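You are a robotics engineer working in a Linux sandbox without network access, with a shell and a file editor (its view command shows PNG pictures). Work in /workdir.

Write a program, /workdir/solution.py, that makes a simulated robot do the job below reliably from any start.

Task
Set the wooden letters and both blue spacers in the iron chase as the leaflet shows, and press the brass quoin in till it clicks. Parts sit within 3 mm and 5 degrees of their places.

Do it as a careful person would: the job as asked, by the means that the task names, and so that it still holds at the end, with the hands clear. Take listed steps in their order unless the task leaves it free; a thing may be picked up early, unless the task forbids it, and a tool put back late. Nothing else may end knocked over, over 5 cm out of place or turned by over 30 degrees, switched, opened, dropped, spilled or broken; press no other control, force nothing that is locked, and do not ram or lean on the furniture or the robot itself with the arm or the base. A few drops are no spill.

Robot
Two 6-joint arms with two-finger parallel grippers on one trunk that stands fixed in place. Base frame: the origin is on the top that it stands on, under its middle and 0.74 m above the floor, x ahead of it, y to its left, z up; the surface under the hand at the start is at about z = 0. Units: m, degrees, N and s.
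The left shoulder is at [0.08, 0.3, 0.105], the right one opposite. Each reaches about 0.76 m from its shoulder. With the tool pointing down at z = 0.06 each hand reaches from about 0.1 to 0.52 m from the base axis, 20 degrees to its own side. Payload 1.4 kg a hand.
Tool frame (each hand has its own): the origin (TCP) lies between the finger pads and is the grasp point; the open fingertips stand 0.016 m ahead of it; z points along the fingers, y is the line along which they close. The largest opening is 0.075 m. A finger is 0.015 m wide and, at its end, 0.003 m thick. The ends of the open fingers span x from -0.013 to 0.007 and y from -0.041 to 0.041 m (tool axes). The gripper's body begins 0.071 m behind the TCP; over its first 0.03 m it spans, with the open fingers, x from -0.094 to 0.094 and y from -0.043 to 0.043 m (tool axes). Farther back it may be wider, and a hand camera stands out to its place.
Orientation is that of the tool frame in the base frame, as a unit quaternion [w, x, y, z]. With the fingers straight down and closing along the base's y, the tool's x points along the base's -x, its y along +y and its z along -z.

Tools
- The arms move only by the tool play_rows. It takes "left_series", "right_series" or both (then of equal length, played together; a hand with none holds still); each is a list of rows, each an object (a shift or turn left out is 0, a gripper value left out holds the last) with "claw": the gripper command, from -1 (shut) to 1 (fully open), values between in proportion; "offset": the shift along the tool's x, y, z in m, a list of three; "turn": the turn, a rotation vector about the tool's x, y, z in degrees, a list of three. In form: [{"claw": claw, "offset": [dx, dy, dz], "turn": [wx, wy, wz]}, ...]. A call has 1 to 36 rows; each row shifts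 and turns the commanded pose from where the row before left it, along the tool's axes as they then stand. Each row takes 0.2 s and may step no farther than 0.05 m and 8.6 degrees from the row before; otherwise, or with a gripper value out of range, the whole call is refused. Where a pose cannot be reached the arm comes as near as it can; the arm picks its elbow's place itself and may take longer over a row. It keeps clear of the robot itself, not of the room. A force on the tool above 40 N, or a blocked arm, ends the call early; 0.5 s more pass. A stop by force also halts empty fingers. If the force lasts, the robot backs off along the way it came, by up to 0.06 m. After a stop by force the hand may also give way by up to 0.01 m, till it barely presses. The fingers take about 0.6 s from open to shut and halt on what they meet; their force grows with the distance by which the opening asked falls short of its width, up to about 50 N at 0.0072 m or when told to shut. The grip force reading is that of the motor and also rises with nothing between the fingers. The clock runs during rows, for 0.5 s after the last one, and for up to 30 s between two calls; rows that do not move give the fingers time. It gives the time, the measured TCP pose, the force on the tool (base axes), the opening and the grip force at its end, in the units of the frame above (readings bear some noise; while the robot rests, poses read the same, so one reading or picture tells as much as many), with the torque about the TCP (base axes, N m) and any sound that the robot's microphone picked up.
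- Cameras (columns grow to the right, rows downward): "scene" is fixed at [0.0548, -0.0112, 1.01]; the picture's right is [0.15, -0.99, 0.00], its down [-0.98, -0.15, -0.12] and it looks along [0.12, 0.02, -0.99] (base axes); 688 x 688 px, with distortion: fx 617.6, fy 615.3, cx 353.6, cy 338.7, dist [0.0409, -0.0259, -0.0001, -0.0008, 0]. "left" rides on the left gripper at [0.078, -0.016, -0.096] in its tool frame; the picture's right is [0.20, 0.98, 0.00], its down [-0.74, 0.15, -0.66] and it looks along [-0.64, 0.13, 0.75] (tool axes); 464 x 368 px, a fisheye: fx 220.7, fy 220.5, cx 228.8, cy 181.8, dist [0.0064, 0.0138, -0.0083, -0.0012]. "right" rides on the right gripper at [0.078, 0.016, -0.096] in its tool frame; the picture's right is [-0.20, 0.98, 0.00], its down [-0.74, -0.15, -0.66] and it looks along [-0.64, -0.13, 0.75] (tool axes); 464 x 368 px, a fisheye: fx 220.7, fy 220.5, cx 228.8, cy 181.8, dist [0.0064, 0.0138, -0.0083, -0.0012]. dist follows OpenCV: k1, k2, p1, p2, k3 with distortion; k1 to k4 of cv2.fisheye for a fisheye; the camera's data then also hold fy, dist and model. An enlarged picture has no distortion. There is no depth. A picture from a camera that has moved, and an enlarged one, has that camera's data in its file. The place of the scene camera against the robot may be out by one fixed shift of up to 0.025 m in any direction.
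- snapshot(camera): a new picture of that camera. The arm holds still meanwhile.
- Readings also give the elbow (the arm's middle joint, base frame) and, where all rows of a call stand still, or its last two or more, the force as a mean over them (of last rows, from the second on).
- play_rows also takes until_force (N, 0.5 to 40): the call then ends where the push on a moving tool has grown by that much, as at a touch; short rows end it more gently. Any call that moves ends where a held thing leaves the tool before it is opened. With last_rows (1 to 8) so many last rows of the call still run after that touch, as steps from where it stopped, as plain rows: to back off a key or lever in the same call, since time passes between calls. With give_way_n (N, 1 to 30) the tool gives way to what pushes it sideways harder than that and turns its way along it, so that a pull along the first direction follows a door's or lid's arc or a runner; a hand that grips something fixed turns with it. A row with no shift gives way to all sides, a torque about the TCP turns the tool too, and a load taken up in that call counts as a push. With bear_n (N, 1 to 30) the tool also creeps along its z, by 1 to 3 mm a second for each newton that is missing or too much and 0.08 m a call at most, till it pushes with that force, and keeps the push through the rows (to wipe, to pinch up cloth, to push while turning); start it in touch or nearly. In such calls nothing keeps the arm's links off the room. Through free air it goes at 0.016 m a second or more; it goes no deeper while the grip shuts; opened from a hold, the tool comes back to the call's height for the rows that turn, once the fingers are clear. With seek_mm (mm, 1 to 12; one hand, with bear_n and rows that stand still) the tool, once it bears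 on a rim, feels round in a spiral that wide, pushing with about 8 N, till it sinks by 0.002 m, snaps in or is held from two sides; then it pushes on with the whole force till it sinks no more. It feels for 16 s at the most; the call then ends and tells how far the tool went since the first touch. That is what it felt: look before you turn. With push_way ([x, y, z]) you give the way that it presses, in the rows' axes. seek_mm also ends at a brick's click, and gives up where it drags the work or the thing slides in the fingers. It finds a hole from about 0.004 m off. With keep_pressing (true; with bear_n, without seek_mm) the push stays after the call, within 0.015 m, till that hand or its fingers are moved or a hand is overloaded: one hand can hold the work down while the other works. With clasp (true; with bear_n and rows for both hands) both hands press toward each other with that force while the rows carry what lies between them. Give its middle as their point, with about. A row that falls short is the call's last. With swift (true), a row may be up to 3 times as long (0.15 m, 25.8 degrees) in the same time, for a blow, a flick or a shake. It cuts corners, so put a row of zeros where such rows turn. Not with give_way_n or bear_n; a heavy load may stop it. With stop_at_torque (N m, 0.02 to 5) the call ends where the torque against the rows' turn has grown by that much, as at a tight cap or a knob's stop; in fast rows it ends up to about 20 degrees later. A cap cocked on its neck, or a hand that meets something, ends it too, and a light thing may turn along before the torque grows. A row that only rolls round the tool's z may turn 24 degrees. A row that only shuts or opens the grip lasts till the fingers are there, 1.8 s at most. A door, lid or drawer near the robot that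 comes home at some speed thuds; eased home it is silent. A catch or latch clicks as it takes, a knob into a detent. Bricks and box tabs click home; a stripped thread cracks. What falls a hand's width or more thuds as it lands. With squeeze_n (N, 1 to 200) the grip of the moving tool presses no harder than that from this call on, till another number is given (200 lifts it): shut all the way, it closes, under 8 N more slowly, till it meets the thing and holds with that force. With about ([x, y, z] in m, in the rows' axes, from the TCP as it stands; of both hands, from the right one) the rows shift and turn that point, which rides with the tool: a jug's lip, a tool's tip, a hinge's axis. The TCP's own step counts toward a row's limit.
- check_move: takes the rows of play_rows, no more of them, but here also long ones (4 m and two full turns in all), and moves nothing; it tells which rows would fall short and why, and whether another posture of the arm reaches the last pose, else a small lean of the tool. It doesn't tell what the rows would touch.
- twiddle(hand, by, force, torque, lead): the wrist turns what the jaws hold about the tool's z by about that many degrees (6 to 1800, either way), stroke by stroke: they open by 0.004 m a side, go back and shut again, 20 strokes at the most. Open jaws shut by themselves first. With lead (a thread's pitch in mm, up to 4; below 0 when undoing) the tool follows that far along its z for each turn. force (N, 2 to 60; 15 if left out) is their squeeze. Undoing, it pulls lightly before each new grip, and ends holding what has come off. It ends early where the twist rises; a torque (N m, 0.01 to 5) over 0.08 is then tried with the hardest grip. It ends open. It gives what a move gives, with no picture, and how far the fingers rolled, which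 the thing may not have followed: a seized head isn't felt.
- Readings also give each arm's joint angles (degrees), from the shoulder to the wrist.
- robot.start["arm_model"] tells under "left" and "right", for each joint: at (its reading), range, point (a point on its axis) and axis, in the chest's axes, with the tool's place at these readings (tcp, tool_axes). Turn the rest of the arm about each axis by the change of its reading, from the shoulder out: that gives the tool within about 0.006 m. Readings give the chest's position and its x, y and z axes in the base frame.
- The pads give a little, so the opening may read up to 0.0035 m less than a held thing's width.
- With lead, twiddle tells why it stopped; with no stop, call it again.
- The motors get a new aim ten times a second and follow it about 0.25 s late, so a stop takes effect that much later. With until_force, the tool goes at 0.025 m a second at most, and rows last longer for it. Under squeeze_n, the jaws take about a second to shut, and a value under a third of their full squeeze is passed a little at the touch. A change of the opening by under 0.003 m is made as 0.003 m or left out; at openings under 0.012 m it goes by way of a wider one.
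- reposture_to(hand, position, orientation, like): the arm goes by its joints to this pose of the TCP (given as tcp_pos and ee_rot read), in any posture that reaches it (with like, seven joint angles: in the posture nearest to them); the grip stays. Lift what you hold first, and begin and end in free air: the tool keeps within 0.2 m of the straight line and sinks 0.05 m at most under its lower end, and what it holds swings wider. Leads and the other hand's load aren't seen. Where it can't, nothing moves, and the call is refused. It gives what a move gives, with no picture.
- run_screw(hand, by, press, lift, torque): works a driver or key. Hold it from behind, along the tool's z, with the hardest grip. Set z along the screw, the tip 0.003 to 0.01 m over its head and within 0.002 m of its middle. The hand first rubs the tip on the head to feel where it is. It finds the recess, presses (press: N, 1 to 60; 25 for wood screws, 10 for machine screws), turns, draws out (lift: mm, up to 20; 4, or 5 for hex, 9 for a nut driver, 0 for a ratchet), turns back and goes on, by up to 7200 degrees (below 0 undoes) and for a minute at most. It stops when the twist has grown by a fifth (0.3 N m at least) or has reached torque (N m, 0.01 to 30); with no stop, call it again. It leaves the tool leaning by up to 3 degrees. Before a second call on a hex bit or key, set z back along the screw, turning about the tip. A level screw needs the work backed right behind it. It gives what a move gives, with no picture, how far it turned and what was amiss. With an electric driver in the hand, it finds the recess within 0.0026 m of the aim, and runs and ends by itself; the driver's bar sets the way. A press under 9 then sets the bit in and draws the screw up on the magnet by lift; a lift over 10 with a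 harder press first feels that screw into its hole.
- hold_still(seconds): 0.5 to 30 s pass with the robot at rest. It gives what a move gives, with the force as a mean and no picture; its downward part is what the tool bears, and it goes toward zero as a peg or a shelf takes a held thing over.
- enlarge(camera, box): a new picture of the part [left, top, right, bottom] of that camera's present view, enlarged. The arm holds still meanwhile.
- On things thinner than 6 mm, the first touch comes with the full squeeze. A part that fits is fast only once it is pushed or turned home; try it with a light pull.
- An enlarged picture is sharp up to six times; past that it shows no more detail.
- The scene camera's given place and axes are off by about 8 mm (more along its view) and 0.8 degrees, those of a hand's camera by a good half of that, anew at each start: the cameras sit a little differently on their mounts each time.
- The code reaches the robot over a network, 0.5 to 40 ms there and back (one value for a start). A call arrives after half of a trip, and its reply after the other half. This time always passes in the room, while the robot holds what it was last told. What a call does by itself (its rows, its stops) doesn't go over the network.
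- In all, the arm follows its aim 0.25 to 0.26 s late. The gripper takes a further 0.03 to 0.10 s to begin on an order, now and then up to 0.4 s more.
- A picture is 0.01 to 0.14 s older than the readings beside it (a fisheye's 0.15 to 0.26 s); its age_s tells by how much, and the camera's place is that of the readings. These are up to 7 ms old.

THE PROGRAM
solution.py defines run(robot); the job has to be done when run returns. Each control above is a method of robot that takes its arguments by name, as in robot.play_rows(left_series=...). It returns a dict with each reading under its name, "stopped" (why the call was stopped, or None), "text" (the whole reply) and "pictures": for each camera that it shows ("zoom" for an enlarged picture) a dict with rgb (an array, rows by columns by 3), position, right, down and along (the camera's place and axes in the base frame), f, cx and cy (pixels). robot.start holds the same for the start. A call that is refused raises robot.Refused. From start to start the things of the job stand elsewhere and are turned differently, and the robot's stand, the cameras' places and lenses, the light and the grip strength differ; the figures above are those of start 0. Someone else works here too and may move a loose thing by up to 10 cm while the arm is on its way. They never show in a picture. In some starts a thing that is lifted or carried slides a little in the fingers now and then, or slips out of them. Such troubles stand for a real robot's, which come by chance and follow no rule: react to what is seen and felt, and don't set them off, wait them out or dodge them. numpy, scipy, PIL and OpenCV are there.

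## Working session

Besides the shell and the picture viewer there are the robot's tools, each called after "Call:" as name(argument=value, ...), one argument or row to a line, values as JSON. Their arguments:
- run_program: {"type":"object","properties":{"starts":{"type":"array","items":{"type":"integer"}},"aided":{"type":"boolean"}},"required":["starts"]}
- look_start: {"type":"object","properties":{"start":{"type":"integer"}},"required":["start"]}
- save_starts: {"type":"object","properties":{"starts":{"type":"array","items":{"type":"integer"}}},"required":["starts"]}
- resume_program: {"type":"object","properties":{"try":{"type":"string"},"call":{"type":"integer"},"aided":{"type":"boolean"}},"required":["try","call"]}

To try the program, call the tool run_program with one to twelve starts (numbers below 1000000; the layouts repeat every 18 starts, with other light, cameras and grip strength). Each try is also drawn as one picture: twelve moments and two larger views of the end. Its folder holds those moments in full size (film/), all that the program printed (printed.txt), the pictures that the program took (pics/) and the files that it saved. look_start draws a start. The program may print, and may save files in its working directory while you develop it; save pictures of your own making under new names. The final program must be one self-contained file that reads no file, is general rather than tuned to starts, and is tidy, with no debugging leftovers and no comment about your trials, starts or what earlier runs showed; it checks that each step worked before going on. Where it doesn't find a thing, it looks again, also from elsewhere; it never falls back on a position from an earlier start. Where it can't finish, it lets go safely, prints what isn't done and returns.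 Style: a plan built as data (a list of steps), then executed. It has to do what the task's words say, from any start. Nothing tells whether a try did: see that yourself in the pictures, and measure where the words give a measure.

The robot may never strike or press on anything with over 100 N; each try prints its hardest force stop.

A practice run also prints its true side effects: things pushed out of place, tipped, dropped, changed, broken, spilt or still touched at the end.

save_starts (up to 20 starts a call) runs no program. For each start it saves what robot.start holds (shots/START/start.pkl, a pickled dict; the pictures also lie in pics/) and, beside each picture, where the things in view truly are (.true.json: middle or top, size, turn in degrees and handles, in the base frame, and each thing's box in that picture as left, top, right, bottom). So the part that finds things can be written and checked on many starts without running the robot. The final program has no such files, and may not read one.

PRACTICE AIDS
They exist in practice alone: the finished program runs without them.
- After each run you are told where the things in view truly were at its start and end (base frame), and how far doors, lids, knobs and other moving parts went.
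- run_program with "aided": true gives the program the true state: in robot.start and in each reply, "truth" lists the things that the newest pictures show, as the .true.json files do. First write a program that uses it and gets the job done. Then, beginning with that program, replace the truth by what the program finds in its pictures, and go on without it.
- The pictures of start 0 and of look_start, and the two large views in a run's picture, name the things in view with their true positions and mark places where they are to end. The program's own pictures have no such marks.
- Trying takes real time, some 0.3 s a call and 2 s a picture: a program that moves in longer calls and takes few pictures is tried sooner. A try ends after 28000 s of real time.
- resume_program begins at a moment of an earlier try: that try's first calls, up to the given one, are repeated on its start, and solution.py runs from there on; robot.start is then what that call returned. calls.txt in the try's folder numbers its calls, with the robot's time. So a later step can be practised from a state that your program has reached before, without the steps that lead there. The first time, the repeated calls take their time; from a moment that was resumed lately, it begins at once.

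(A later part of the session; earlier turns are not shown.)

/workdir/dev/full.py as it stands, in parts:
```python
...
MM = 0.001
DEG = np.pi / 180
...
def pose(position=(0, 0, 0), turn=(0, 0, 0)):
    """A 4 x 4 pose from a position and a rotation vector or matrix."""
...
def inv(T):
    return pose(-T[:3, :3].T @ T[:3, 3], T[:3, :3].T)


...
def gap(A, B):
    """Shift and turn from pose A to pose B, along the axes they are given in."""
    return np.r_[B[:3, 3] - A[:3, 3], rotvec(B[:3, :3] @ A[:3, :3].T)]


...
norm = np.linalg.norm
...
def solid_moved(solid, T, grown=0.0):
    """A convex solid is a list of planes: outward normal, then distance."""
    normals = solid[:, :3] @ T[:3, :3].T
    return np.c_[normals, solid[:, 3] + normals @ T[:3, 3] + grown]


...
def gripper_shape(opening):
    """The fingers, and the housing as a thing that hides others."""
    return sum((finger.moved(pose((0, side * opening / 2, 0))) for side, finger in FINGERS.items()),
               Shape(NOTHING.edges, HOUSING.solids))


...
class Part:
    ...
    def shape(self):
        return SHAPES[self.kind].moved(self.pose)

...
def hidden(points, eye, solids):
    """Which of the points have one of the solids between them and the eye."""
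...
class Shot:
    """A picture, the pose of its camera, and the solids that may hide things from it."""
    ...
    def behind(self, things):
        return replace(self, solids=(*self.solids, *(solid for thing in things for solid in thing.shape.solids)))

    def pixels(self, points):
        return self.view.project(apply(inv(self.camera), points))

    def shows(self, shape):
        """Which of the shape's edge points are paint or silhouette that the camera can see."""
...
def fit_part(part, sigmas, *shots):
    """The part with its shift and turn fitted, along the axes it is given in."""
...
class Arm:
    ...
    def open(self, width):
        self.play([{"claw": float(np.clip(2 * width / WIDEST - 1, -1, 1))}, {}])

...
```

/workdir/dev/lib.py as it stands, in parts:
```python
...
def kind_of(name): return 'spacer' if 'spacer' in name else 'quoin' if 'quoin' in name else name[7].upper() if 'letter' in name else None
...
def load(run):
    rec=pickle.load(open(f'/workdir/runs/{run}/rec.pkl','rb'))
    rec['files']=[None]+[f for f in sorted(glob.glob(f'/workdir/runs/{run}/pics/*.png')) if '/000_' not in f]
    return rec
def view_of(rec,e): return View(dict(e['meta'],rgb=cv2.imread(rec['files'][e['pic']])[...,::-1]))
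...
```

```bash
cd /workdir && cat > dev/t60.py <<'EOF'
exec(open('/workdir/dev/lib.py').read())
import os
out=[]
for run in sys.argv[2:]:
    run=os.path.basename(run.rstrip('/'))
    try: rec=load(run)
    except Exception as e: continue
    for e in rec['looks']:
        if not e['held'] or e['opening']<5*MM: continue
        view=view_of(rec,e);held=Part(*e['held']);things=[Part(*t) for t in e['things']]
        fingers=[solid_moved(s,np.eye(4),0.5*MM) for s in gripper_shape(e['opening']).solids]
        near=[Part(t.kind,inv(e['tool'])@t.pose) for t in things]
        shot=Shot(view,e['mount'],fingers).behind(near)
        seen=fit_part(held,[0,0,4*MM,0,0,0],shot)
        # share of edges with a part behind
        sh=held.shape;ed=sh.edges[shot.shows(sh)];eye=e['mount'][:3,3]
        far=eye+(ed.at+ed.out*0.7*MM-eye)*3
        back=hidden(far,eye,[s for t in near[1:] for s in t.shape.solids])
        row=dict(run=run,pic=e['pic'],kind=held.kind,m0=seen.match,d0=(seen.centre-held.centre)*1000,n=len(ed),back=back.mean() if len(ed) else 0,px0=norm(shot.pixels(seen.corners)-shot.pixels(held.corners),axis=1).mean())
        T=e['tool']@held.pose;P=Part(held.kind,T)
        tr=[x for x in e['truth'] if kind_of(x['name'])==held.kind]
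        if tr:
            x=min(tr,key=lambda x:norm(P.middle-e['shift']-x['centre']));row['err']=(P.middle-e['shift']-x['centre'])*1000;row['tilt']=x['tilt']
        if seen.match<0.6 or norm(seen.centre-held.centre)>5*MM:
            facing=held.pose[2,2]<-0.85
            sig=np.array([facing*MM,0,1.5*MM,0,facing*2*DEG,0])
            fr=[fit_part(held,sig*k,shot) for k in (2,6)]
            row['free']=[(round(f.match,2),(gap(held.pose,f.pose)*np.r_[[1000]*3,[1/DEG]*3])[[0,2,4]].round(1).tolist()) for f in fr]
        out.append(row)
pickle.dump(out,open(sys.argv[1],'wb'))
EOF
(time python3 dev/t60.py /tmp/h1.pkl runs/039_* runs/034_*) 2>&1 | tail -4 &
(time python3 dev/t60.py /tmp/h2.pkl runs/040_* runs/035_*) 2>&1 | tail -4; wait
python3 - <<'EOF'
import pickle,numpy as np
np.set_printoptions(precision=1,suppress=True,linewidth=200)
R=pickle.load(open('/tmp/h1.pkl','rb'))+pickle.load(open('/tmp/h2.pkl','rb'))
print(len(R),np.percentile([r['m0'] for r in R],[1,5,25,50,75]).round(2).tolist())
for r in R:
    if r['m0']<0.53 or r['px0']>2.8: print(r['run'],r['pic'],r['kind'],round(r['m0'],2),'dz',round(r['d0'][2],1),'px',round(r['px0'],1),'n',r['n'],'back',round(r['back'],2),'err',r.get('err'),r.get('tilt'),r.get('free'))
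EOF
```

```text
real	1m10.515s
user	1m6.294s
sys	0m1.017s

real	1m25.395s
user	1m20.711s
sys	0m1.268s
2096 [0.0, 0.02, 0.56, 0.75, 0.87]
039_start101 66 L 0.79 dz 3.6 px 3.3 n 111 back 0.0 err [1.8 1.4 0.3] 1 None
039_start101 78 L 0.38 dz -1.0 px 1.0 n 119 back 0.57 err [-1.   0.1  0.5] 2 [(np.float64(0.65), [2.6, -1.6, 4.0]), (np.float64(0.68), [2.9, -2.0, 4.1])]
039_start101 79 L 0.4 dz 0.4 px 0.4 n 119 back 0.59 err [-0.7  0.4 -0.4] 2 [(np.float64(0.7), [2.1, -1.1, 3.7]), (np.float64(0.68), [2.5, -1.8, 3.7])]
039_start101 80 L 0.53 dz 0.4 px 0.4 n 115 back 0.3 err [-1.  -0.3 -0.1] 2 [(np.float64(0.66), [0.4, 0.5, 2.9]), (np.float64(0.62), [2.1, -2.5, 2.0])]
039_start101 82 L 0.51 dz 0.4 px 0.4 n 115 back 0.65 err [-0.7 -0.5 -0.4] 2 [(np.float64(0.63), [0.9, -0.2, 2.9]), (np.float64(0.62), [1.4, -0.9, 2.7])]
039_start101 117 A 0.5 dz 0.2 px 0.2 n 156 back 0.63 err [-0.4  2.3 -0.7] 1 [(np.float64(0.73), [2.8, -1.9, 2.6]), (np.float64(0.74), [3.0, -2.1, 2.6])]
039_start101 118 A 0.42 dz 0.1 px 0.1 n 156 back 0.56 err [-0.7  1.7 -1. ] 2 [(np.float64(0.65), [2.7, -1.7, 2.6]), (np.float64(0.69), [3.2, -2.6, 2.3])]
039_start101 150 F 0.42 dz -0.9 px 0.9 n 121 back 0.57 err [-0.7  0.8  0.3] 1 [(np.float64(0.66), [3.5, -2.8, 4.3]), (np.float64(0.63), [4.0, -3.5, 4.2])]
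039_start101 151 F 0.42 dz -1.0 px 0.9 n 121 back 0.53 err [ 0.1  1.  -0.1] 1 [(np.float64(0.7), [3.0, -3.0, 2.9]), (np.float64(0.7), [3.2, -3.3, 3.0])]
039_start101 152 F 0.37 dz -1.1 px 1.0 n 121 back 0.63 err [-0.3  0.3 -0.7] 2 [(np.float64(0.68), [3.0, -3.2, 2.7]), (np.float64(0.66), [3.3, -3.5, 2.7])]
039_start101 153 F 0.37 dz -1.0 px 1.0 n 121 back 0.64 err [-0.6 -0.1 -0.1] 1 [(np.float64(0.66), [3.0, -3.2, 2.6]), (np.float64(0.65), [3.3, -3.6, 2.5])]
039_start101 155 F 0.46 dz 0.1 px 0.1 n 118 back 0.7 err [-0.4 -0.1 -0. ] 0 [(np.float64(0.68), [2.4, -3.3, 1.1]), (np.float64(0.67), [2.5, -3.6, 0.9])]
039_start101 164 spacer 0.45 dz 0.4 px 0.3 n 56 back 0.29 err [-1.   0.8 -0.9] 1 [(np.float64(0.92), [2.5, -2.0, 1.2]), (np.float64(0.92), [2.8, -2.2, 2.1])]
039_start101 173 quoin 0.47 dz 0.3 px 0.3 n 100 back 0.0 err [ 1.4 -0.8  0.7] 0 [(np.float64(0.67), [-1.9, 3.6, 1.3]), (np.float64(0.66), [-2.6, 4.8, 2.3])]
039_start101 174 quoin 0.43 dz 0.9 px 0.9 n 100 back 0.54 err [-0.2  2.1 -2. ] 2 [(np.float64(0.69), [2.6, -1.2, 3.1]), (np.float64(0.71), [2.9, -1.5, 3.2])]
039_start101 175 quoin 0.43 dz 1.1 px 1.0 n 100 back 0.52 err [-1.   1.6 -2.5] 1 [(np.float64(0.71), [3.7, -1.9, 4.7]), (np.float64(0.72), [4.2, -2.2, 5.5])]
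039_start101 177 quoin 0.47 dz 0.7 px 0.7 n 100 back 0.57 err [-0.3  2.6 -2.1] 1 [(np.float64(0.8), [2.9, -1.5, 3.8]), (np.float64(0.82), [3.4, -2.0, 4.0])]
039_start102 102 I 0.44 dz -1.2 px 1.1 n 96 back 0.72 err [-1.1  0.4 -0.9] 1 [(np.float64(0.51), [-1.2, -1.4, -3.4]), (np.float64(0.52), [7.5, -3.1, 18.2])]
039_start102 103 I 0.27 dz 2.1 px 1.9 n 104 back 0.58 err [-0.6 -4.4 -0.7] 18 [(np.float64(0.29), [0.8, 1.3, 3.2]), (np.float64(0.33), [-1.7, 4.6, 4.3])]
039_start110 88 spacer 0.02 dz -0.5 px 0.4 n 58 back 0.0 err [ 0.8 -0.5 -0.7] 1 [(np.float64(0.02), [-0.1, -0.2, -0.1]), (np.float64(0.02), [0.8, 1.1, -0.1])]
039_start110 89 spacer 0.0 dz 0.0 px 0.0 n 58 back 0.0 err [ 0.6 -0.2 -1.2] 0 [(np.float64(0.0), [0.0, 0.0, 0.0]), (np.float64(0.11), [-11.7, -36.5, 5.8])]
039_start110 90 spacer 0.0 dz 0.0 px 0.0 n 58 back 0.0 err [ 0.6  0.  -1.2] 1 [(np.float64(0.0), [0.0, 0.0, 0.0]), (np.float64(0.0), [0.0, 0.0, 0.0])]
039_start110 91 spacer 0.0 dz 0.0 px 0.0 n 58 back 0.0 err [ 0.4  0.1 -0.4] 1 [(np.float64(0.0), [0.0, 0.0, 0.0]), (np.float64(0.0), [0.0, 0.0, 0.0])]
039_start110 92 spacer 0.0 dz 0.0 px 0.0 n 54 back 0.0 err [ 1.1  0.3 -0.6] 0 [(np.float64(0.0), [0.0, 0.0, 0.0]), (np.float64(0.07), [-9.5, -15.0, -1.7])]
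039_start110 93 spacer 0.0 dz 0.0 px 0.0 n 32 back 0.0 err [ 1.1 -0.2 -1.2] 0 [(np.float64(0.0), [0.0, 0.0, 0.0]), (np.float64(0.0), [0.0, 0.0, 0.0])]
039_start110 114 E 0.04 dz -0.6 px 0.6 n 153 back 0.0 err [ 0.9  0.  -0.5] 0 [(np.float64(0.04), [0.0, -0.6, -0.3]), (np.float64(0.05), [8.5, 14.7, -11.6])]
039_start110 115 E 0.03 dz -3.4 px 3.6 n 153 back 0.0 err [ 0.8 -0.4 -1. ] 0 [(np.float64(0.02), [-0.7, -1.4, -0.0]), (np.float64(0.03), [-1.1, -2.4, -0.0])]
039_start110 116 E 0.0 dz 0.0 px 0.0 n 153 back 0.0 err [ 0.6 -0.  -1.4] 1 [(np.float64(0.0), [0.0, 0.0, 0.0]), (np.float64(0.0), [0.0, 0.0, 0.0])]
039_start110 117 E 0.0 dz 0.0 px 0.0 n 153 back 0.0 err [ 0.4 -0.2 -1.5] 1 [(np.float64(0.0), [0.0, 0.0, 0.0]), (np.float64(0.0), [0.0, 0.0, 0.0])]
039_start110 118 E 0.0 dz 0.0 px 0.0 n 125 back 0.0 err [ 1.  -0.2 -1.2] 0 [(np.float64(0.0), [0.0, 0.0, 0.0]), (np.float64(0.0), [0.0, 0.0, 0.0])]
039_start110 119 E 0.0 dz 0.0 px 0.0 n 123 back 0.0 err [ 0.7 -0.4 -1.3] 1 [(np.float64(0.27), [7.6, 12.8, -3.8]), (np.float64(0.35), [8.2, 11.2, -7.0])]
039_start110 120 E 0.0 dz 0.0 px 0.0 n 123 back 0.0 err [ 0.7 -0.3 -1.3] 1 [(np.float64(0.0), [0.0, 0.0, 0.0]), (np.float64(0.0), [0.0, 0.0, 0.0])]
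039_start110 121 E 0.18 dz 24.2 px 21.8 n 121 back 0.0 err [ 0.9 -0.2 -0.9] 1 [(np.float64(0.31), [7.8, 13.7, -0.4]), (0.0, [0.0, 0.0, 0.0])]
039_start110 122 E 0.0 dz 0.0 px 0.0 n 121 back 0.0 err [ 0.9 -0.2 -1. ] 2 [(np.float64(0.0), [0.0, 0.0, 0.0]), (np.float64(0.0), [0.0, 0.0, 0.0])]
039_start110 123 E 0.04 dz -1.1 px 1.2 n 120 back 0.0 err [ 1.  -0.  -0.8] 2 [(np.float64(0.04), [-0.5, -1.0, 0.4]), (np.float64(0.14), [10.4, 16.8, -2.7])]
039_start110 169 L 0.18 dz 12.9 px 11.0 n 93 back 0.0 err [-3.8 -0.2 -0.5] 0 [(np.float64(0.16), [4.5, 7.1, 1.0]), (np.float64(0.24), [4.5, 6.2, 21.2])]
039_start110 170 L 0.07 dz 8.1 px 7.2 n 93 back 0.0 err [-0.1  1.  -0. ] 0 [(np.float64(0.09), [3.0, 4.8, 1.6]), (np.float64(0.11), [3.6, 1.7, 19.1])]
039_start110 171 L 0.06 dz 3.9 px 3.5 n 95 back 0.0 err [-0.1 -0.1  0.3] 11 [(np.float64(0.07), [-1.2, -2.0, 1.1]), (np.float64(0.07), [-3.9, -4.1, 2.1])]
039_start110 172 L 0.0 dz -5.4 px 5.2 n 95 back 0.0 err [-0.1  1.1 -0.4] 12 [(np.float64(0.01), [0.3, 0.4, 0.2]), (np.float64(0.03), [-3.1, -5.2, -2.7])]
039_start110 237 L 0.03 dz -3.3 px 3.4 n 119 back 0.0 err [-0.4  1.4 -0.6] 0 [(np.float64(0.03), [-1.0, -2.3, -0.8]), (np.float64(0.08), [7.7, 13.4, -4.4])]
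039_start110 238 L 0.06 dz 10.5 px 10.0 n 119 back 0.0 err [ 0.7  0.5 -0.9] 1 [(np.float64(0.14), [3.6, 6.2, -1.3]), (np.float64(0.12), [0.5, 5.9, -12.3])]
039_start110 239 L 0.04 dz -7.8 px 8.2 n 119 back 0.0 err [ 0.2  0.1 -1.2] 1 [(np.float64(0.02), [-1.2, -2.6, 0.2]), (np.float64(0.04), [-2.6, -5.8, 0.4])]
039_start110 240 L 0.0 dz 0.0 px 0.0 n 119 back 0.0 err [ 0.1  0.1 -0.8] 0 [(np.float64(0.0), [0.0, 0.0, 0.0]), (np.float64(0.0), [0.0, 0.0, 0.0])]
039_start110 241 L 0.0 dz 0.0 px 0.0 n 91 back 0.0 err [ 0.8  0.4 -1.5] 1 [(np.float64(0.0), [0.0, 0.0, 0.0]), (np.float64(0.0), [0.0, 0.0, 0.0])]
039_start110 242 L 0.16 dz 11.0 px 10.4 n 85 back 0.0 err [ 0.9  0.3 -0.4] 1 [(np.float64(0.1), [3.1, 6.3, -1.5]), (np.float64(0.17), [3.0, 7.8, -0.4])]
039_start110 264 I 0.01 dz -3.3 px 3.1 n 85 back 0.0 err [-0.4 -0.6  0.1] 1 [(np.float64(0.01), [-1.1, -2.1, -0.4]), (np.float64(0.02), [-2.8, -5.0, -1.3])]
039_start110 265 I 0.0 dz 0.0 px 0.0 n 85 back 0.0 err [-0.6  0.8 -0.2] 0 [(np.float64(0.0), [0.0, 0.0, 0.0]), (np.float64(0.0), [0.0, 0.0, 0.0])]
039_start110 266 I 0.0 dz 0.0 px 0.0 n 85 back 0.0 err [-0.5  0.6 -0.1] 0 [(np.float64(0.0), [0.0, 0.0, 0.0]), (np.float64(0.0), [0.0, 0.0, 0.0])]
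039_start110 267 I 0.01 dz 0.7 px 0.6 n 85 back 0.0 err [-0.9  1.  -0.1] 1 [(np.float64(0.01), [-0.0, 0.4, -0.0]), (np.float64(0.05), [6.4, 9.7, 2.5])]
039_start110 290 I 0.11 dz 11.4 px 11.1 n 90 back 0.0 err [ 0.5  1.1 -0.3] 0 [(np.float64(0.11), [3.6, 6.3, -1.3]), (np.float64(0.2), [10.1, 2.8, 8.1])]
039_start110 291 I 0.11 dz 11.4 px 11.2 n 90 back 0.0 err [ 0.9 -0.2 -1.5] 2 [(np.float64(0.1), [3.7, 6.2, -1.7]), (np.float64(0.15), [8.9, 0.5, 0.4])]
039_start110 292 I 0.11 dz 11.3 px 11.1 n 90 back 0.0 err [ 0.7 -0.1 -1.5] 2 [(np.float64(0.11), [2.8, 5.4, -3.3]), (np.float64(0.18), [9.3, 2.3, 1.7])]
039_start110 293 I 0.1 dz 11.4 px 11.2 n 86 back 0.0 err [ 0.3  0.  -1.4] 1 [(np.float64(0.09), [2.8, 5.6, -2.8]), (np.float64(0.12), [4.6, 5.7, -0.4])]
039_start110 294 I 0.14 dz 11.4 px 11.2 n 71 back 0.0 err [ 0.2  0.1 -1.8] 0 [(np.float64(0.09), [2.8, 5.6, -3.5]), (np.float64(0.14), [8.3, 1.5, 1.1])]
039_start110 295 I 0.1 dz 11.0 px 10.8 n 71 back 0.0 err [ 0.9  0.  -1.2] 0 [(np.float64(0.08), [2.8, 5.5, -2.9]), (np.float64(0.12), [4.1, 7.6, -0.8])]
039_start110 296 I 0.0 dz 0.0 px 0.0 n 72 back 0.0 err [ 0.2 -0.  -1.7] 1 [(np.float64(0.0), [0.0, 0.0, 0.0]), (np.float64(0.08), [5.3, 10.1, -4.8])]
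039_start110 297 I 0.1 dz 9.8 px 9.6 n 72 back 0.0 err [ 0.1 -0.3 -1.1] 0 [(np.float64(0.11), [2.9, 5.6, -1.3]), (np.float64(0.13), [6.4, 2.5, -2.4])]
039_start110 298 I 0.1 dz 11.2 px 11.0 n 72 back 0.0 err [ 0.2  0.2 -1.7] 1 [(np.float64(0.06), [2.8, 5.5, -2.5]), (np.float64(0.11), [6.9, 2.2, -2.7])]
039_start110 299 I 0.05 dz -0.2 px 0.2 n 72 back 0.0 err [ 0.8 -0.4 -1.1] 1 [(np.float64(0.05), [0.0, -0.4, -0.1]), (np.float64(0.08), [9.4, 14.2, 4.0])]
039_start110 300 I 0.06 dz -8.7 px 9.6 n 72 back 0.0 err [ 0.6 -0.1 -1.1] 1 [(np.float64(0.04), [-2.3, -5.6, 1.7]), (np.float64(0.16), [-10.5, -22.7, -5.0])]
039_start110 301 I 0.0 dz 0.0 px 0.0 n 72 back 0.0 err [ 0.5 -0.2 -1.2] 0 [(np.float64(0.0), [0.0, 0.0, 0.0]), (np.float64(0.05), [-10.7, -32.4, 5.8])]
039_start110 302 I 0.01 dz -5.4 px 5.8 n 90 back 0.0 err [ 0.6 -0.6 -1. ] 0 [(np.float64(0.01), [-2.5, -3.6, -1.0]), (np.float64(0.04), [-3.4, -5.4, -1.0])]
039_start110 303 I 0.0 dz 0.0 px 0.0 n 72 back 0.0 err [ 0.7 -0.2 -1.7] 0 [(np.float64(0.0), [0.0, 0.0, 0.0]), (0.0, [0.0, 0.0, 0.0])]
039_start110 304 I 0.0 dz -0.2 px 0.2 n 72 back 0.0 err [ 0.8  0.3 -1.7] 1 [(np.float64(0.0), [-0.3, -0.6, 0.1]), (0.0, [0.0, 0.0, 0.0])]
039_start110 305 I 0.08 dz -8.1 px 8.9 n 72 back 0.0 err [ 0.7 -0.3 -1. ] 1 [(np.float64(0.08), [-1.9, -4.8, 1.9]), (np.float64(0.13), [-4.1, -10.1, -11.1])]
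039_start110 306 I 0.18 dz -6.0 px 6.5 n 70 back 0.0 err [ 0.2  0.2 -1.5] 0 [(np.float64(0.14), [-1.4, -3.7, 1.1]), (np.float64(0.17), [-4.8, -0.5, 0.6])]
039_start110 307 I 0.12 dz -2.8 px 3.0 n 70 back 0.0 err [ 0.2 -0.5 -0.9] 1 [(np.float64(0.12), [-0.6, -2.0, -0.3]), (np.float64(0.12), [-2.8, 0.5, 1.4])]
039_start110 308 I 0.13 dz -11.4 px 12.7 n 70 back 0.0 err [ 0.3 -0.5 -1.1] 1 [(np.float64(0.14), [-2.8, -7.7, 2.5]), (np.float64(0.11), [-3.5, -8.1, 0.8])]
039_start110 309 I 0.12 dz -7.5 px 8.2 n 70 back 0.0 err [ 0.3 -0.5 -1.2] 1 [(np.float64(0.15), [-2.2, -4.5, 1.5]), (np.float64(0.13), [-2.8, -4.6, 3.1])]
039_start110 310 I 0.17 dz -5.8 px 6.2 n 70 back 0.0 err [ 0.3 -0.5 -1.1] 1 [(np.float64(0.19), [-1.9, -3.7, -0.1]), (np.float64(0.14), [-0.8, -3.9, 7.0])]
039_start110 311 I 0.04 dz -0.2 px 0.2 n 70 back 0.0 err [ 0.3 -0.5 -1. ] 2 [(np.float64(0.04), [-0.0, -0.2, 0.0]), (np.float64(0.07), [7.0, 12.4, -5.0])]
039_start110 339 G 0.04 dz 9.1 px 8.9 n 166 back 0.0 err [ 1.6  2.4 -0.7] 0 [(np.float64(0.02), [2.5, 3.8, -2.3]), (np.float64(0.07), [5.8, 13.1, -13.0])]
039_start110 340 G 0.05 dz 5.8 px 5.8 n 166 back 0.0 err [ 0.7  0.1 -1.3] 1 [(np.float64(0.04), [1.9, 3.8, -0.2]), (np.float64(0.06), [-13.1, -16.0, 11.2])]
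039_start110 341 G 0.01 dz 10.6 px 10.3 n 166 back 0.0 err [ 0.7 -0.3 -1.9] 1 [(np.float64(0.02), [1.7, 0.6, 0.8]), (np.float64(0.07), [1.5, 11.4, -6.9])]
039_start110 342 G 0.11 dz 2.9 px 2.9 n 166 back 0.0 err [-0.1 -0.6 -1.7] 1 [(np.float64(0.11), [2.9, 4.5, 4.2]), (np.float64(0.2), [0.4, -10.5, 5.7])]
039_start110 343 G 0.02 dz -0.4 px 0.4 n 166 back 0.0 err [ 0.8 -0.6 -1.9] 1 [(np.float64(0.05), [1.4, 2.6, -0.4]), (np.float64(0.07), [4.0, 10.1, -0.9])]
039_start110 344 G 0.04 dz 0.6 px 0.6 n 148 back 0.0 err [ 0.6 -0.1 -1.6] 1 [(np.float64(0.05), [-0.8, 1.2, -0.5]), (np.float64(0.04), [-3.5, 9.9, -9.7])]
039_start110 345 G 0.04 dz 4.5 px 4.6 n 139 back 0.0 err [ 0.1 -0.2 -2.1] 1 [(np.float64(0.02), [1.1, 2.2, -0.4]), (np.float64(0.0), [0.0, 0.0, 0.0])]
039_start110 346 G 0.0 dz -0.7 px 0.7 n 135 back 0.0 err [ 0.6 -0.2 -2. ] 1 [(np.float64(0.0), [-0.2, -0.4, -0.0]), (np.float64(0.0), [-0.2, -0.4, -0.0])]
039_start110 347 G 0.06 dz 9.6 px 9.4 n 134 back 0.0 err [ 0.6 -0.5 -2. ] 1 [(np.float64(0.02), [1.7, 3.2, -2.9]), (np.float64(0.13), [6.9, 11.8, -12.4])]
039_start110 348 G 0.07 dz 5.7 px 5.7 n 133 back 0.0 err [ 0.7 -0.1 -2.1] 1 [(np.float64(0.04), [1.9, 3.7, -0.4]), (np.float64(0.07), [-5.0, -18.0, 2.6])]
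039_start110 349 G 0.0 dz 0.0 px 0.0 n 134 back 0.06 err [ 0.7 -0.2 -1.8] 2 [(np.float64(0.0), [0.0, 0.0, 0.0]), (np.float64(0.0), [0.0, 0.0, 0.0])]
039_start110 350 G 0.0 dz 0.0 px 0.0 n 134 back 0.06 err [ 0.7 -0.1 -1.9] 2 [(np.float64(0.0), [0.0, 0.0, 0.0]), (np.float64(0.0), [0.0, 0.0, 0.0])]
039_start110 371 A 0.0 dz 0.0 px 0.0 n 154 back 0.0 err [-0.3  1.9  0.2] 1 [(np.float64(0.0), [0.0, 0.0, 0.0]), (np.float64(0.0), [3.4, 6.3, 1.3])]
039_start110 372 A 0.02 dz -10.2 px 10.7 n 154 back 0.0 err [ 0.3  1.5 -1. ] 1 [(np.float64(0.04), [-3.0, -7.3, 1.6]), (np.float64(0.12), [-10.3, -28.8, 17.6])]
039_start110 373 A 0.0 dz 0.7 px 0.7 n 154 back 0.0 err [-0.2  1.5 -0.9] 1 [(np.float64(0.0), [0.2, 0.4, 0.1]), (np.float64(0.0), [0.3, 0.6, 0.1])]
039_start110 374 A 0.14 dz -5.1 px 5.1 n 154 back 0.0 err [-0.4  1.5 -0.5] 2 [(np.float64(0.14), [-0.5, -2.2, 3.6]), (np.float64(0.16), [-9.6, -1.3, -7.6])]
039_start110 402 A 0.06 dz -7.5 px 8.0 n 156 back 0.0 err [0.  1.9 0.1] 1 [(np.float64(0.05), [-2.2, -5.1, 0.7]), (np.float64(0.13), [-16.0, -31.1, 2.5])]
039_start110 403 A 0.0 dz -0.1 px 0.1 n 156 back 0.0 err [-0.1  1.1 -0.4] 1 [(np.float64(0.0), [-0.0, -0.1, -0.0]), (np.float64(0.01), [-3.9, -9.0, -1.4])]
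039_start110 404 A 0.13 dz -0.1 px 0.1 n 156 back 0.0 err [ 0.2  1.  -1.4] 1 [(np.float64(0.13), [-0.2, 0.2, -0.2]), (np.float64(0.13), [-2.3, -4.2, -9.5])]
039_start110 405 A 0.0 dz 0.0 px 0.0 n 156 back 0.0 err [-0.   1.1 -0.9] 1 [(np.float64(0.0), [0.4, 0.8, 0.1]), (np.float64(0.0), [0.5, 1.0, 0.1])]
039_start110 406 A 0.0 dz 0.0 px 0.0 n 129 back 0.0 err [-0.   0.6 -1.2] 2 [(np.float64(0.0), [0.0, 0.0, 0.0]), (np.float64(0.0), [0.0, 0.0, 0.0])]
039_start110 407 A 0.0 dz 0.0 px 0.0 n 125 back 0.0 err [-0.3  0.9 -1.2] 2 [(np.float64(0.0), [0.0, 0.0, 0.0]), (np.float64(0.0), [0.0, 0.0, 0.0])]
039_start110 646 R 0.13 dz -1.2 px 1.2 n 162 back 0.28 err [-1.7  0.2 -0.4] 1 [(np.float64(0.16), [-1.5, -0.2, -0.2]), (np.float64(0.22), [-7.1, 5.7, -2.4])]
039_start110 647 R 0.13 dz -1.1 px 1.1 n 162 back 0.54 err [-0.5  0.8 -1.4] 2 [(np.float64(0.2), [-1.9, 0.5, -0.0]), (np.float64(0.23), [-4.9, 3.7, -0.4])]
039_start110 648 R 0.06 dz 12.6 px 11.1 n 162 back 0.57 err [ 0.   0.2 -1. ] 1 [(np.float64(0.03), [0.2, 0.3, -0.2]), (np.float64(0.08), [4.6, 20.4, -0.4])]
039_start110 649 R 0.0 dz 0.0 px 0.0 n 162 back 0.66 err [-0.7  0.4 -1.3] 3 [(np.float64(0.0), [0.0, 0.0, 0.0]), (np.float64(0.02), [-9.1, -22.0, -4.6])]
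039_start110 650 R 0.0 dz 0.0 px 0.0 n 158 back 0.56 err [-0.2 -0.3 -1.5] 2 [(np.float64(0.0), [0.0, 0.0, 0.0]), (np.float64(0.0), [0.0, 0.0, 0.0])]
< truncated lines 108-355 >
...), [1.5, -1.6, 1.9]), (np.float64(0.63), [1.8, -2.1, 1.9])]
040_start52 112 A 0.46 dz -0.4 px 0.4 n 156 back 0.56 err [-0.   1.5 -0.6] 1 [(np.float64(0.7), [2.8, -2.1, 3.7]), (np.float64(0.7), [3.1, -2.4, 3.8])]
040_start52 113 A 0.47 dz -0.4 px 0.4 n 156 back 0.62 err [-0.5  1.  -1. ] 1 [(np.float64(0.69), [3.1, -2.5, 3.6]), (np.float64(0.71), [3.3, -2.8, 3.7])]
040_start52 114 A 0.42 dz -0.5 px 0.5 n 156 back 0.55 err [-0.4  1.  -1.2] 1 [(np.float64(0.71), [3.6, -3.3, 3.5]), (np.float64(0.72), [3.9, -3.8, 3.6])]
040_start52 115 A 0.47 dz -0.6 px 0.5 n 156 back 0.49 err [ 0.1  1.3 -1.2] 1 [(np.float64(0.72), [3.4, -2.8, 3.8]), (np.float64(0.74), [3.7, -3.3, 3.9])]
040_start52 116 A 0.46 dz -0.5 px 0.4 n 152 back 0.34 err [-0.4  1.3 -1.8] 1 [(np.float64(0.66), [2.3, -2.2, 2.4]), (np.float64(0.72), [2.9, -3.1, 2.1])]
040_start52 117 A 0.45 dz -0.5 px 0.5 n 148 back 0.53 err [ 0.2  1.4 -2. ] 1 [(np.float64(0.66), [2.1, -1.9, 2.3]), (np.float64(0.71), [2.6, -2.8, 2.2])]
040_start52 146 F 0.45 dz -0.2 px 0.2 n 121 back 0.49 err [-0.9 -0.3  0.9] 1 [(np.float64(0.72), [2.8, -2.0, 3.0]), (np.float64(0.7), [3.1, -2.3, 3.1])]
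040_start52 147 F 0.38 dz -0.2 px 0.2 n 121 back 0.52 err [-0.7 -0.5  1.1] 1 [(np.float64(0.68), [2.8, -2.2, 2.6]), (np.float64(0.67), [3.0, -2.5, 2.6])]
040_start52 148 F 0.42 dz -0.2 px 0.2 n 121 back 0.63 err [-0.1  0.7  1.4] 2 [(np.float64(0.7), [2.6, -2.0, 2.5]), (np.float64(0.69), [2.8, -2.2, 2.6])]
040_start52 149 F 0.39 dz -0.1 px 0.1 n 121 back 0.49 err [-0.4 -0.4  1.1] 2 [(np.float64(0.65), [2.7, -2.2, 2.4]), (np.float64(0.67), [2.9, -2.4, 2.5])]
040_start79 63 L 0.49 dz 0.5 px 0.5 n 119 back 0.42 err [0.5 1.8 0.3] 0 [(np.float64(0.77), [2.3, -1.3, 3.8]), (np.float64(0.79), [3.6, -2.7, 4.5])]
040_start79 65 L 0.46 dz -0.5 px 0.5 n 119 back 0.6 err [0.1 1.5 0.1] 1 [(np.float64(0.7), [2.7, -1.7, 4.2]), (np.float64(0.72), [3.3, -2.7, 3.7])]
040_start79 66 L 0.44 dz -0.5 px 0.5 n 119 back 0.59 err [-0.3  1.4 -0.9] 1 [(np.float64(0.72), [2.7, -1.5, 4.4]), (np.float64(0.73), [3.1, -2.4, 3.9])]
040_start79 67 L 0.48 dz -0.4 px 0.3 n 115 back 0.47 err [-0.4  1.4 -0.4] 2 [(np.float64(0.68), [1.8, -0.8, 3.4]), (np.float64(0.76), [3.0, -3.3, 2.2])]
040_start79 68 L 0.49 dz -0.4 px 0.3 n 115 back 0.47 err [-0.3  1.6 -0.5] 1 [(np.float64(0.73), [2.2, -1.6, 3.0]), (np.float64(0.76), [2.9, -3.1, 2.3])]
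040_start79 69 L 0.49 dz -0.3 px 0.2 n 111 back 0.68 err [ 0.3  1.5 -1.2] 0 [(np.float64(0.68), [1.3, 0.2, 3.9]), (np.float64(0.74), [2.6, -2.4, 2.4])]
040_start79 138 F 0.46 dz -1.0 px 0.9 n 131 back 0.61 err [-0.4  0.7 -0.5] 0 [(np.float64(0.56), [1.9, -2.6, 1.8]), (np.float64(0.57), [3.1, -4.2, 1.9])]
040_start79 139 F 0.47 dz -1.0 px 0.9 n 131 back 0.54 err [-0.6  0.9 -1. ] 1 [(np.float64(0.81), [2.7, -3.2, 2.7]), (np.float64(0.79), [3.0, -3.7, 2.5])]
040_start79 140 F 0.39 dz -1.1 px 1.0 n 131 back 0.58 err [-0.9  0.5 -1. ] 1 [(np.float64(0.74), [2.7, -3.6, 2.2]), (np.float64(0.73), [3.0, -4.0, 2.1])]
040_start79 141 F 0.4 dz -1.0 px 1.0 n 131 back 0.57 err [-0.3  1.2 -1.2] 1 [(np.float64(0.76), [2.7, -3.5, 2.1]), (np.float64(0.76), [2.9, -3.9, 2.0])]
040_start79 142 F 0.4 dz -1.0 px 1.0 n 131 back 0.57 err [-0.5  1.4 -1.4] 1 [(np.float64(0.75), [2.6, -3.4, 2.2]), (np.float64(0.75), [2.9, -3.9, 2.0])]
040_start79 143 F 0.4 dz -1.1 px 1.0 n 131 back 0.58 err [-0.1  1.5 -1.7] 1 [(np.float64(0.73), [2.7, -3.5, 2.2]), (np.float64(0.73), [2.9, -3.9, 2.1])]
040_start79 144 F 0.48 dz -1.1 px 1.0 n 127 back 0.62 err [-0.8  1.4 -1.7] 1 [(np.float64(0.77), [2.3, -3.6, 1.0]), (np.float64(0.76), [2.4, -3.9, 0.8])]
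040_start79 145 F 0.48 dz -0.7 px 0.6 n 127 back 0.65 err [-0.5  0.1 -1.5] 1 [(np.float64(0.73), [2.4, -3.8, 1.2]), (np.float64(0.75), [2.7, -4.1, 1.2])]
040_start79 146 F 0.44 dz -0.8 px 0.8 n 123 back 0.67 err [-0.2  1.3 -1.2] 1 [(np.float64(0.72), [2.5, -4.0, 0.9]), (np.float64(0.71), [2.7, -4.2, 1.0])]
040_start83 124 A 0.51 dz 0.5 px 0.5 n 150 back 0.64 err [0.7 0.4 0.6] 1 [(np.float64(0.76), [2.7, -2.0, 2.0]), (np.float64(0.78), [2.8, -2.1, 2.2])]
040_start83 125 A 0.46 dz 0.5 px 0.5 n 150 back 0.52 err [ 0.8  1.1 -0.4] 1 [(np.float64(0.68), [2.6, -1.8, 2.2]), (np.float64(0.7), [2.8, -2.0, 2.2])]
040_start83 156 F 0.37 dz -0.3 px 0.3 n 118 back 0.49 err [ 0.4  2.  -1.5] 1 [(np.float64(0.66), [3.9, -3.7, 3.3]), (np.float64(0.66), [4.2, -4.2, 3.1])]
040_start83 157 F 0.34 dz -0.4 px 0.4 n 118 back 0.53 err [ 0.9  2.2 -2.1] 1 [(np.float64(0.67), [3.7, -3.8, 2.7]), (np.float64(0.67), [3.9, -4.1, 2.6])]
040_start83 158 F 0.33 dz -0.5 px 0.5 n 118 back 0.63 err [ 1.3  3.  -1.3] 2 [(np.float64(0.68), [3.7, -4.0, 2.3]), (np.float64(0.67), [3.9, -4.4, 2.2])]
040_start83 159 F 0.3 dz -0.4 px 0.4 n 115 back 0.5 err [ 0.5  1.9 -2. ] 0 [(np.float64(0.65), [3.2, -4.2, 0.9]), (np.float64(0.66), [3.3, -4.4, 0.8])]
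040_start83 160 F 0.44 dz 0.6 px 0.6 n 115 back 0.56 err [ 1.   2.2 -1.8] 0 [(np.float64(0.69), [3.1, -4.1, 1.1]), (np.float64(0.65), [3.3, -4.3, 1.0])]
040_start83 166 spacer 0.45 dz 2.2 px 2.1 n 51 back 0.0 err [ 2.2  0.1 -0.1] 0 [(np.float64(0.83), [-1.3, 1.8, -7.0]), (np.float64(0.84), [-1.1, 1.1, -9.0])]
040_start83 169 spacer 0.32 dz 0.2 px 0.2 n 51 back 0.31 err [ 0.3  1.1 -0.7] 0 [(np.float64(0.85), [2.8, -2.1, 2.7]), (np.float64(0.84), [3.4, -2.5, 5.3])]
040_start83 183 quoin 0.3 dz -0.3 px 0.3 n 84 back 0.0 err [1.3 0.  0. ] 0 [(np.float64(0.56), [2.1, -2.4, 7.1]), (np.float64(0.6), [3.3, -3.6, 10.7])]
040_start83 194 quoin 0.5 dz 1.5 px 1.5 n 86 back 0.49 err [ 1.1  2.  -0.2] 1 [(np.float64(0.77), [1.9, 1.0, 5.0]), (np.float64(0.8), [2.0, 1.1, 5.6])]
035_start48 102 I 0.34 dz -1.3 px 1.4 n 96 back 0.68 err [-0.6 -0.3  0.4] 0 [(np.float64(0.59), [2.7, -1.8, 6.0]), (np.float64(0.57), [3.2, -2.0, 7.4])]
035_start48 103 I 0.43 dz -1.3 px 1.3 n 96 back 0.58 err [-0.6 -0.9 -0.8] 1 [(np.float64(0.69), [2.4, -1.8, 5.0]), (np.float64(0.7), [2.7, -2.1, 5.4])]
035_start48 104 I 0.46 dz -1.6 px 1.6 n 92 back 0.68 err [-1.  -1.  -0.2] 1 [(np.float64(0.61), [2.3, -2.6, 3.4]), (np.float64(0.62), [2.5, -2.7, 3.7])]
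035_start48 105 I 0.3 dz -1.2 px 1.2 n 93 back 0.7 err [-0.8 -0.5 -0.9] 1 [(np.float64(0.62), [2.0, -1.8, 3.9]), (np.float64(0.61), [2.3, -2.3, 3.9])]
035_start48 106 I 0.34 dz -1.3 px 1.3 n 93 back 0.7 err [-0.8 -0.4 -0.9] 1 [(np.float64(0.57), [1.8, -1.6, 4.1]), (np.float64(0.59), [2.2, -2.0, 4.1])]
035_start48 107 I 0.33 dz -1.2 px 1.2 n 93 back 0.7 err [-0.8 -0.3 -0.8] 1 [(np.float64(0.59), [2.1, -2.0, 3.9]), (np.float64(0.61), [2.4, -2.4, 3.9])]
035_start48 108 I 0.31 dz -1.3 px 1.3 n 93 back 0.69 err [-0.8 -0.4 -0.7] 2 [(np.float64(0.57), [2.0, -1.8, 4.1]), (np.float64(0.61), [2.4, -2.4, 4.0])]
035_start48 109 I 0.32 dz -1.3 px 1.3 n 93 back 0.69 err [-0.8 -1.3 -0.5] 3 [(np.float64(0.59), [2.0, -1.8, 4.2]), (np.float64(0.59), [2.4, -2.2, 4.1])]
035_start48 141 R 0.43 dz -0.5 px 0.5 n 165 back 0.53 err [-0.6  0.4 -0.3] 1 [(np.float64(0.7), [2.4, -2.0, 2.6]), (np.float64(0.71), [2.6, -2.2, 2.6])]
035_start48 142 R 0.45 dz -0.6 px 0.5 n 165 back 0.64 err [-0.7  0.2 -1. ] 2 [(np.float64(0.72), [2.9, -2.6, 2.3]), (np.float64(0.73), [3.1, -2.9, 2.4])]
035_start48 167 spacer 0.52 dz 1.0 px 1.0 n 56 back 0.0 err [ 0.9 -0.5  0.2] 1 [(np.float64(0.87), [-2.9, 3.3, -3.0]), (np.float64(0.9), [-1.7, -0.3, -13.8])]
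035_start49 40 spacer 0.53 dz 0.5 px 0.4 n 52 back 0.04 err [-0.6  1.4  0.3] 1 [(np.float64(0.93), [-2.6, 2.1, -4.4]), (np.float64(0.98), [-3.0, 2.3, -7.0])]
035_start49 78 L 0.52 dz -0.5 px 0.4 n 113 back 0.54 err [ 0.1  0.4 -0.9] 1 [(np.float64(0.73), [2.1, 0.0, 4.9]), (np.float64(0.73), [2.2, -0.0, 5.1])]
035_start49 79 L 0.5 dz -0.6 px 0.5 n 113 back 0.56 err [ 0.6  0.8 -1.1] 1 [(np.float64(0.76), [2.1, -0.1, 4.6]), (np.float64(0.76), [2.3, -0.2, 4.8])]
035_start49 81 L 0.5 dz 0.1 px 0.1 n 109 back 0.48 err [ 0.9  1.1 -1.7] 0 [(np.float64(0.72), [1.5, 0.2, 3.9]), (np.float64(0.72), [1.5, 0.3, 4.1])]
035_start49 178 spacer 0.46 dz -0.3 px 0.3 n 56 back 0.29 err [-0.7  1.  -1.2] 1 [(np.float64(0.94), [3.2, -3.1, 1.5]), (np.float64(0.93), [4.0, -4.0, 3.5])]
035_start49 180 spacer 0.45 dz -0.1 px 0.1 n 56 back 0.3 err [-0.3  0.7 -0.9] 0 [(np.float64(0.93), [3.1, -3.0, 1.6]), (np.float64(0.94), [3.7, -3.5, 3.2])]
035_start49 181 spacer 0.44 dz 0.0 px 0.0 n 56 back 0.3 err [-0.2  0.7 -0.6] 0 [(np.float64(0.96), [3.0, -2.9, 1.3]), (np.float64(0.95), [3.5, -3.3, 2.8])]
035_start50 68 L 0.44 dz 0.3 px 0.3 n 116 back 0.62 err [ 0.8  0.6 -0. ] 1 [(np.float64(0.65), [1.9, -0.4, 3.9]), (np.float64(0.66), [2.2, -0.8, 4.1])]
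035_start50 70 L 0.41 dz -0.3 px 0.3 n 116 back 0.61 err [-0.2  0.4 -0. ] 1 [(np.float64(0.66), [2.7, -1.4, 4.1]), (np.float64(0.67), [3.1, -2.0, 4.0])]
035_start50 71 L 0.42 dz -0.2 px 0.2 n 116 back 0.61 err [0.1 0.5 0.1] 1 [(np.float64(0.68), [2.9, -1.7, 4.0]), (np.float64(0.68), [3.2, -2.1, 4.0])]
035_start50 72 L 0.42 dz -0.4 px 0.3 n 116 back 0.6 err [ 0.4  0.3 -0.1] 1 [(np.float64(0.65), [2.5, -1.1, 4.4]), (np.float64(0.67), [3.1, -1.9, 4.2])]
035_start50 73 L 0.45 dz -0.4 px 0.4 n 116 back 0.6 err [ 0.3  1.  -0.5] 1 [(np.float64(0.69), [2.7, -1.3, 4.4]), (np.float64(0.69), [3.1, -1.8, 4.4])]
035_start50 74 L 0.5 dz 0.1 px 0.1 n 109 back 0.66 err [ 0.4  0.5 -0.3] 1 [(np.float64(0.75), [2.1, -1.3, 2.7]), (np.float64(0.76), [2.5, -2.0, 2.4])]
035_start50 130 R 0.52 dz -0.8 px 0.8 n 158 back 0.53 err [-1.4 -0.  -1.1] 1 [(np.float64(0.81), [2.3, -2.0, 3.1]), (np.float64(0.8), [2.6, -2.3, 3.2])]
035_start50 132 R 0.52 dz -0.6 px 0.5 n 154 back 0.55 err [-1.   0.2 -0.6] 1 [(np.float64(0.83), [2.4, -2.2, 3.0]), (np.float64(0.83), [2.7, -2.5, 3.1])]
035_start50 159 spacer 0.49 dz 0.1 px 0.1 n 52 back 0.31 err [-1.8  0.9 -1.2] 0 [(np.float64(0.93), [2.0, -1.9, 0.9]), (np.float64(0.91), [2.3, -2.2, 1.3])]
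035_start50 160 spacer 0.48 dz 1.5 px 1.3 n 46 back 0.37 err [-1.6  0.6 -0.9] 0 [(np.float64(0.89), [2.1, -2.3, 1.5]), (np.float64(0.89), [2.8, -2.9, 3.6])]
035_start50 161 spacer 0.52 dz 1.4 px 1.3 n 47 back 0.36 err [-1.8  0.8 -0.3] 1 [(np.float64(0.73), [1.9, -1.7, 0.4]), (np.float64(0.81), [3.4, -3.4, 5.2])]
035_start51 42 spacer 0.52 dz 1.2 px 1.2 n 58 back 0.0 err [-0.6  0.8  0. ] 1 [(np.float64(0.92), [-1.6, 1.8, -5.1]), (np.float64(0.94), [-1.6, 1.3, -7.2])]
035_start51 166 spacer 0.53 dz 1.6 px 1.5 n 47 back 0.0 err [2.1 4.9 0.6] 1 [(np.float64(0.6), [0.7, 0.3, -1.7]), (np.float64(0.68), [2.3, -4.3, -11.8])]
035_start51 168 spacer 0.52 dz 1.6 px 1.4 n 47 back 0.0 err [ 1.4  4.2 -0.3] 0 [(np.float64(0.57), [0.8, 0.2, -1.2]), (np.float64(0.76), [2.6, -4.7, -11.9])]
035_start51 169 spacer 0.53 dz 1.5 px 1.3 n 47 back 0.0 err [0.7 4.3 0.5] 0 [(np.float64(0.59), [0.9, -0.0, -1.1]), (np.float64(0.71), [3.1, -5.7, -12.8])]
035_start52 122 E 0.49 dz 0.5 px 0.4 n 153 back 0.32 err [-0.1  0.5  0.4] 1 [(np.float64(0.84), [3.0, -2.4, 2.6]), (np.float64(0.82), [3.1, -2.5, 2.6])]
035_start52 124 E 0.5 dz 0.4 px 0.4 n 149 back 0.54 err [-0.4  0.1  0.2] 1 [(np.float64(0.69), [2.2, -2.6, 0.4]), (np.float64(0.71), [2.3, -2.7, 0.5])]
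035_start52 156 L 0.34 dz 0.4 px 0.4 n 92 back 0.0 err [-2.7  2.4 -0.3] 0 [(np.float64(0.48), [2.2, -2.2, 3.6]), (np.float64(0.57), [4.4, -3.2, 11.1])]
035_start52 208 I 0.44 dz -0.4 px 0.4 n 108 back 0.46 err [-0.6  0.1 -0.2] 0 [(np.float64(0.8), [3.1, -2.1, 6.3]), (np.float64(0.8), [3.3, -2.3, 6.6])]
035_start52 263 A 0.47 dz -0.5 px 0.4 n 156 back 0.56 err [-0.1  3.  -0.8] 1 [(np.float64(0.7), [2.7, -2.3, 3.2]), (np.float64(0.7), [3.1, -2.7, 3.4])]
035_start52 264 A 0.42 dz -0.2 px 0.2 n 156 back 0.6 err [-0.9  2.5 -1.2] 1 [(np.float64(0.67), [2.4, -2.2, 2.6]), (np.float64(0.69), [2.6, -2.5, 2.8])]
035_start52 265 A 0.45 dz -0.3 px 0.3 n 156 back 0.65 err [-0.2  2.  -1.3] 1 [(np.float64(0.7), [3.2, -3.1, 3.0]), (np.float64(0.7), [3.5, -3.4, 3.2])]
035_start52 266 A 0.39 dz -0.3 px 0.3 n 156 back 0.65 err [-0.6  2.2 -1. ] 1 [(np.float64(0.69), [3.1, -3.0, 3.0]), (np.float64(0.69), [3.6, -3.5, 3.3])]
035_start52 267 A 0.42 dz -0.3 px 0.3 n 156 back 0.65 err [-0.4  2.7 -1.5] 0 [(np.float64(0.68), [3.3, -3.2, 3.2]), (np.float64(0.69), [3.5, -3.4, 3.3])]
035_start52 268 A 0.42 dz -0.4 px 0.4 n 156 back 0.65 err [-0.3  2.6 -0.8] 1 [(np.float64(0.66), [3.1, -3.0, 3.0]), (np.float64(0.66), [3.4, -3.4, 3.2])]
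035_start52 269 A 0.46 dz -0.3 px 0.2 n 156 back 0.64 err [-0.8  2.5 -0.9] 1 [(np.float64(0.72), [3.2, -3.0, 3.1]), (np.float64(0.72), [3.6, -3.5, 3.3])]
035_start52 270 A 0.45 dz -0.4 px 0.3 n 156 back 0.65 err [-0.6  2.6 -1. ] 0 [(np.float64(0.69), [3.1, -3.1, 2.8]), (np.float64(0.68), [3.4, -3.4, 3.0])]
035_start52 271 A 0.47 dz -0.4 px 0.3 n 156 back 0.65 err [-0.4  2.  -1.3] 1 [(np.float64(0.71), [3.2, -3.1, 3.0]), (np.float64(0.72), [3.4, -3.4, 3.1])]
035_start52 272 A 0.43 dz -0.3 px 0.3 n 156 back 0.66 err [-0.5  2.  -1.5] 1 [(np.float64(0.7), [3.2, -3.1, 2.8]), (np.float64(0.7), [3.5, -3.5, 3.1])]
035_start52 273 A 0.5 dz -0.2 px 0.2 n 152 back 0.59 err [-0.6  1.7 -0.9] 1 [(np.float64(0.63), [2.2, -2.1, 2.2]), (np.float64(0.65), [2.5, -2.5, 2.3])]
035_start52 274 A 0.48 dz -0.4 px 0.4 n 152 back 0.65 err [-0.1  2.1 -0.8] 1 [(np.float64(0.69), [2.3, -2.5, 2.1]), (np.float64(0.69), [2.6, -2.9, 2.1])]
035_start52 297 R 0.4 dz -1.8 px 1.5 n 157 back 0.0 err [-1.5 -1.2 -1.2] 1 [(np.float64(0.41), [-0.6, -0.7, 0.5]), (np.float64(0.4), [-0.6, -0.7, 0.6])]
035_start52 323 R 0.46 dz -1.2 px 1.1 n 165 back 0.53 err [-0.5 -0.1  0.5] 0 [(np.float64(0.76), [2.1, -1.8, 3.5]), (np.float64(0.77), [2.4, -2.1, 3.5])]
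035_start52 324 R 0.46 dz -0.9 px 0.8 n 165 back 0.56 err [-1.1 -0.  -0.2] 1 [(np.float64(0.79), [2.4, -2.2, 3.4]), (np.float64(0.8), [2.7, -2.5, 3.5])]
035_start52 325 R 0.46 dz -1.1 px 1.1 n 165 back 0.53 err [-1.2 -0.6  0.7] 1 [(np.float64(0.76), [2.7, -2.6, 3.3]), (np.float64(0.75), [2.9, -2.8, 3.4])]
035_start52 326 R 0.48 dz -1.1 px 1.1 n 165 back 0.54 err [-0.7 -0.6  0.5] 1 [(np.float64(0.76), [2.6, -2.6, 3.2]), (np.float64(0.76), [2.8, -2.7, 3.4])]
035_start52 374 F 0.41 dz -0.7 px 0.6 n 121 back 0.51 err [-0.7 -0.   0.9] 0 [(np.float64(0.7), [2.6, -1.9, 3.6]), (np.float64(0.68), [3.1, -2.6, 3.6])]
035_start52 375 F 0.39 dz -0.9 px 0.8 n 121 back 0.53 err [-0.6 -0.4  1.4] 0 [(np.float64(0.68), [2.6, -1.9, 3.5]), (np.float64(0.68), [2.7, -2.1, 3.7])]
035_start52 376 F 0.4 dz -0.8 px 0.7 n 121 back 0.62 err [-0.4  0.1  1.5] 1 [(np.float64(0.64), [2.4, -2.1, 2.9]), (np.float64(0.63), [2.7, -2.6, 2.7])]
035_start52 377 F 0.44 dz -0.8 px 0.8 n 121 back 0.62 err [-0.8 -0.1  1.6] 1 [(np.float64(0.64), [2.4, -1.9, 3.0]), (np.float64(0.64), [2.7, -2.4, 3.1])]
035_start52 378 F 0.48 dz 0.4 px 0.4 n 118 back 0.5 err [-0.8 -1.1  1.6] 1 [(np.float64(0.7), [1.8, -2.1, 1.5]), (np.float64(0.7), [1.9, -2.3, 1.5])]
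035_start52 467 quoin 0.45 dz -0.2 px 0.2 n 102 back 0.0 err [-0.4  2.2  0.3] 1 [(np.float64(0.45), [-1.0, 1.0, -1.9]), (np.float64(0.64), [-4.5, 7.7, 2.4])]
035_start53 177 spacer 0.36 dz 0.5 px 0.5 n 58 back 0.28 err [ 0.5  0.4 -0.9] 1 [(np.float64(0.88), [2.0, -0.9, 2.7]), (np.float64(0.91), [2.7, -1.8, 4.6])]
```

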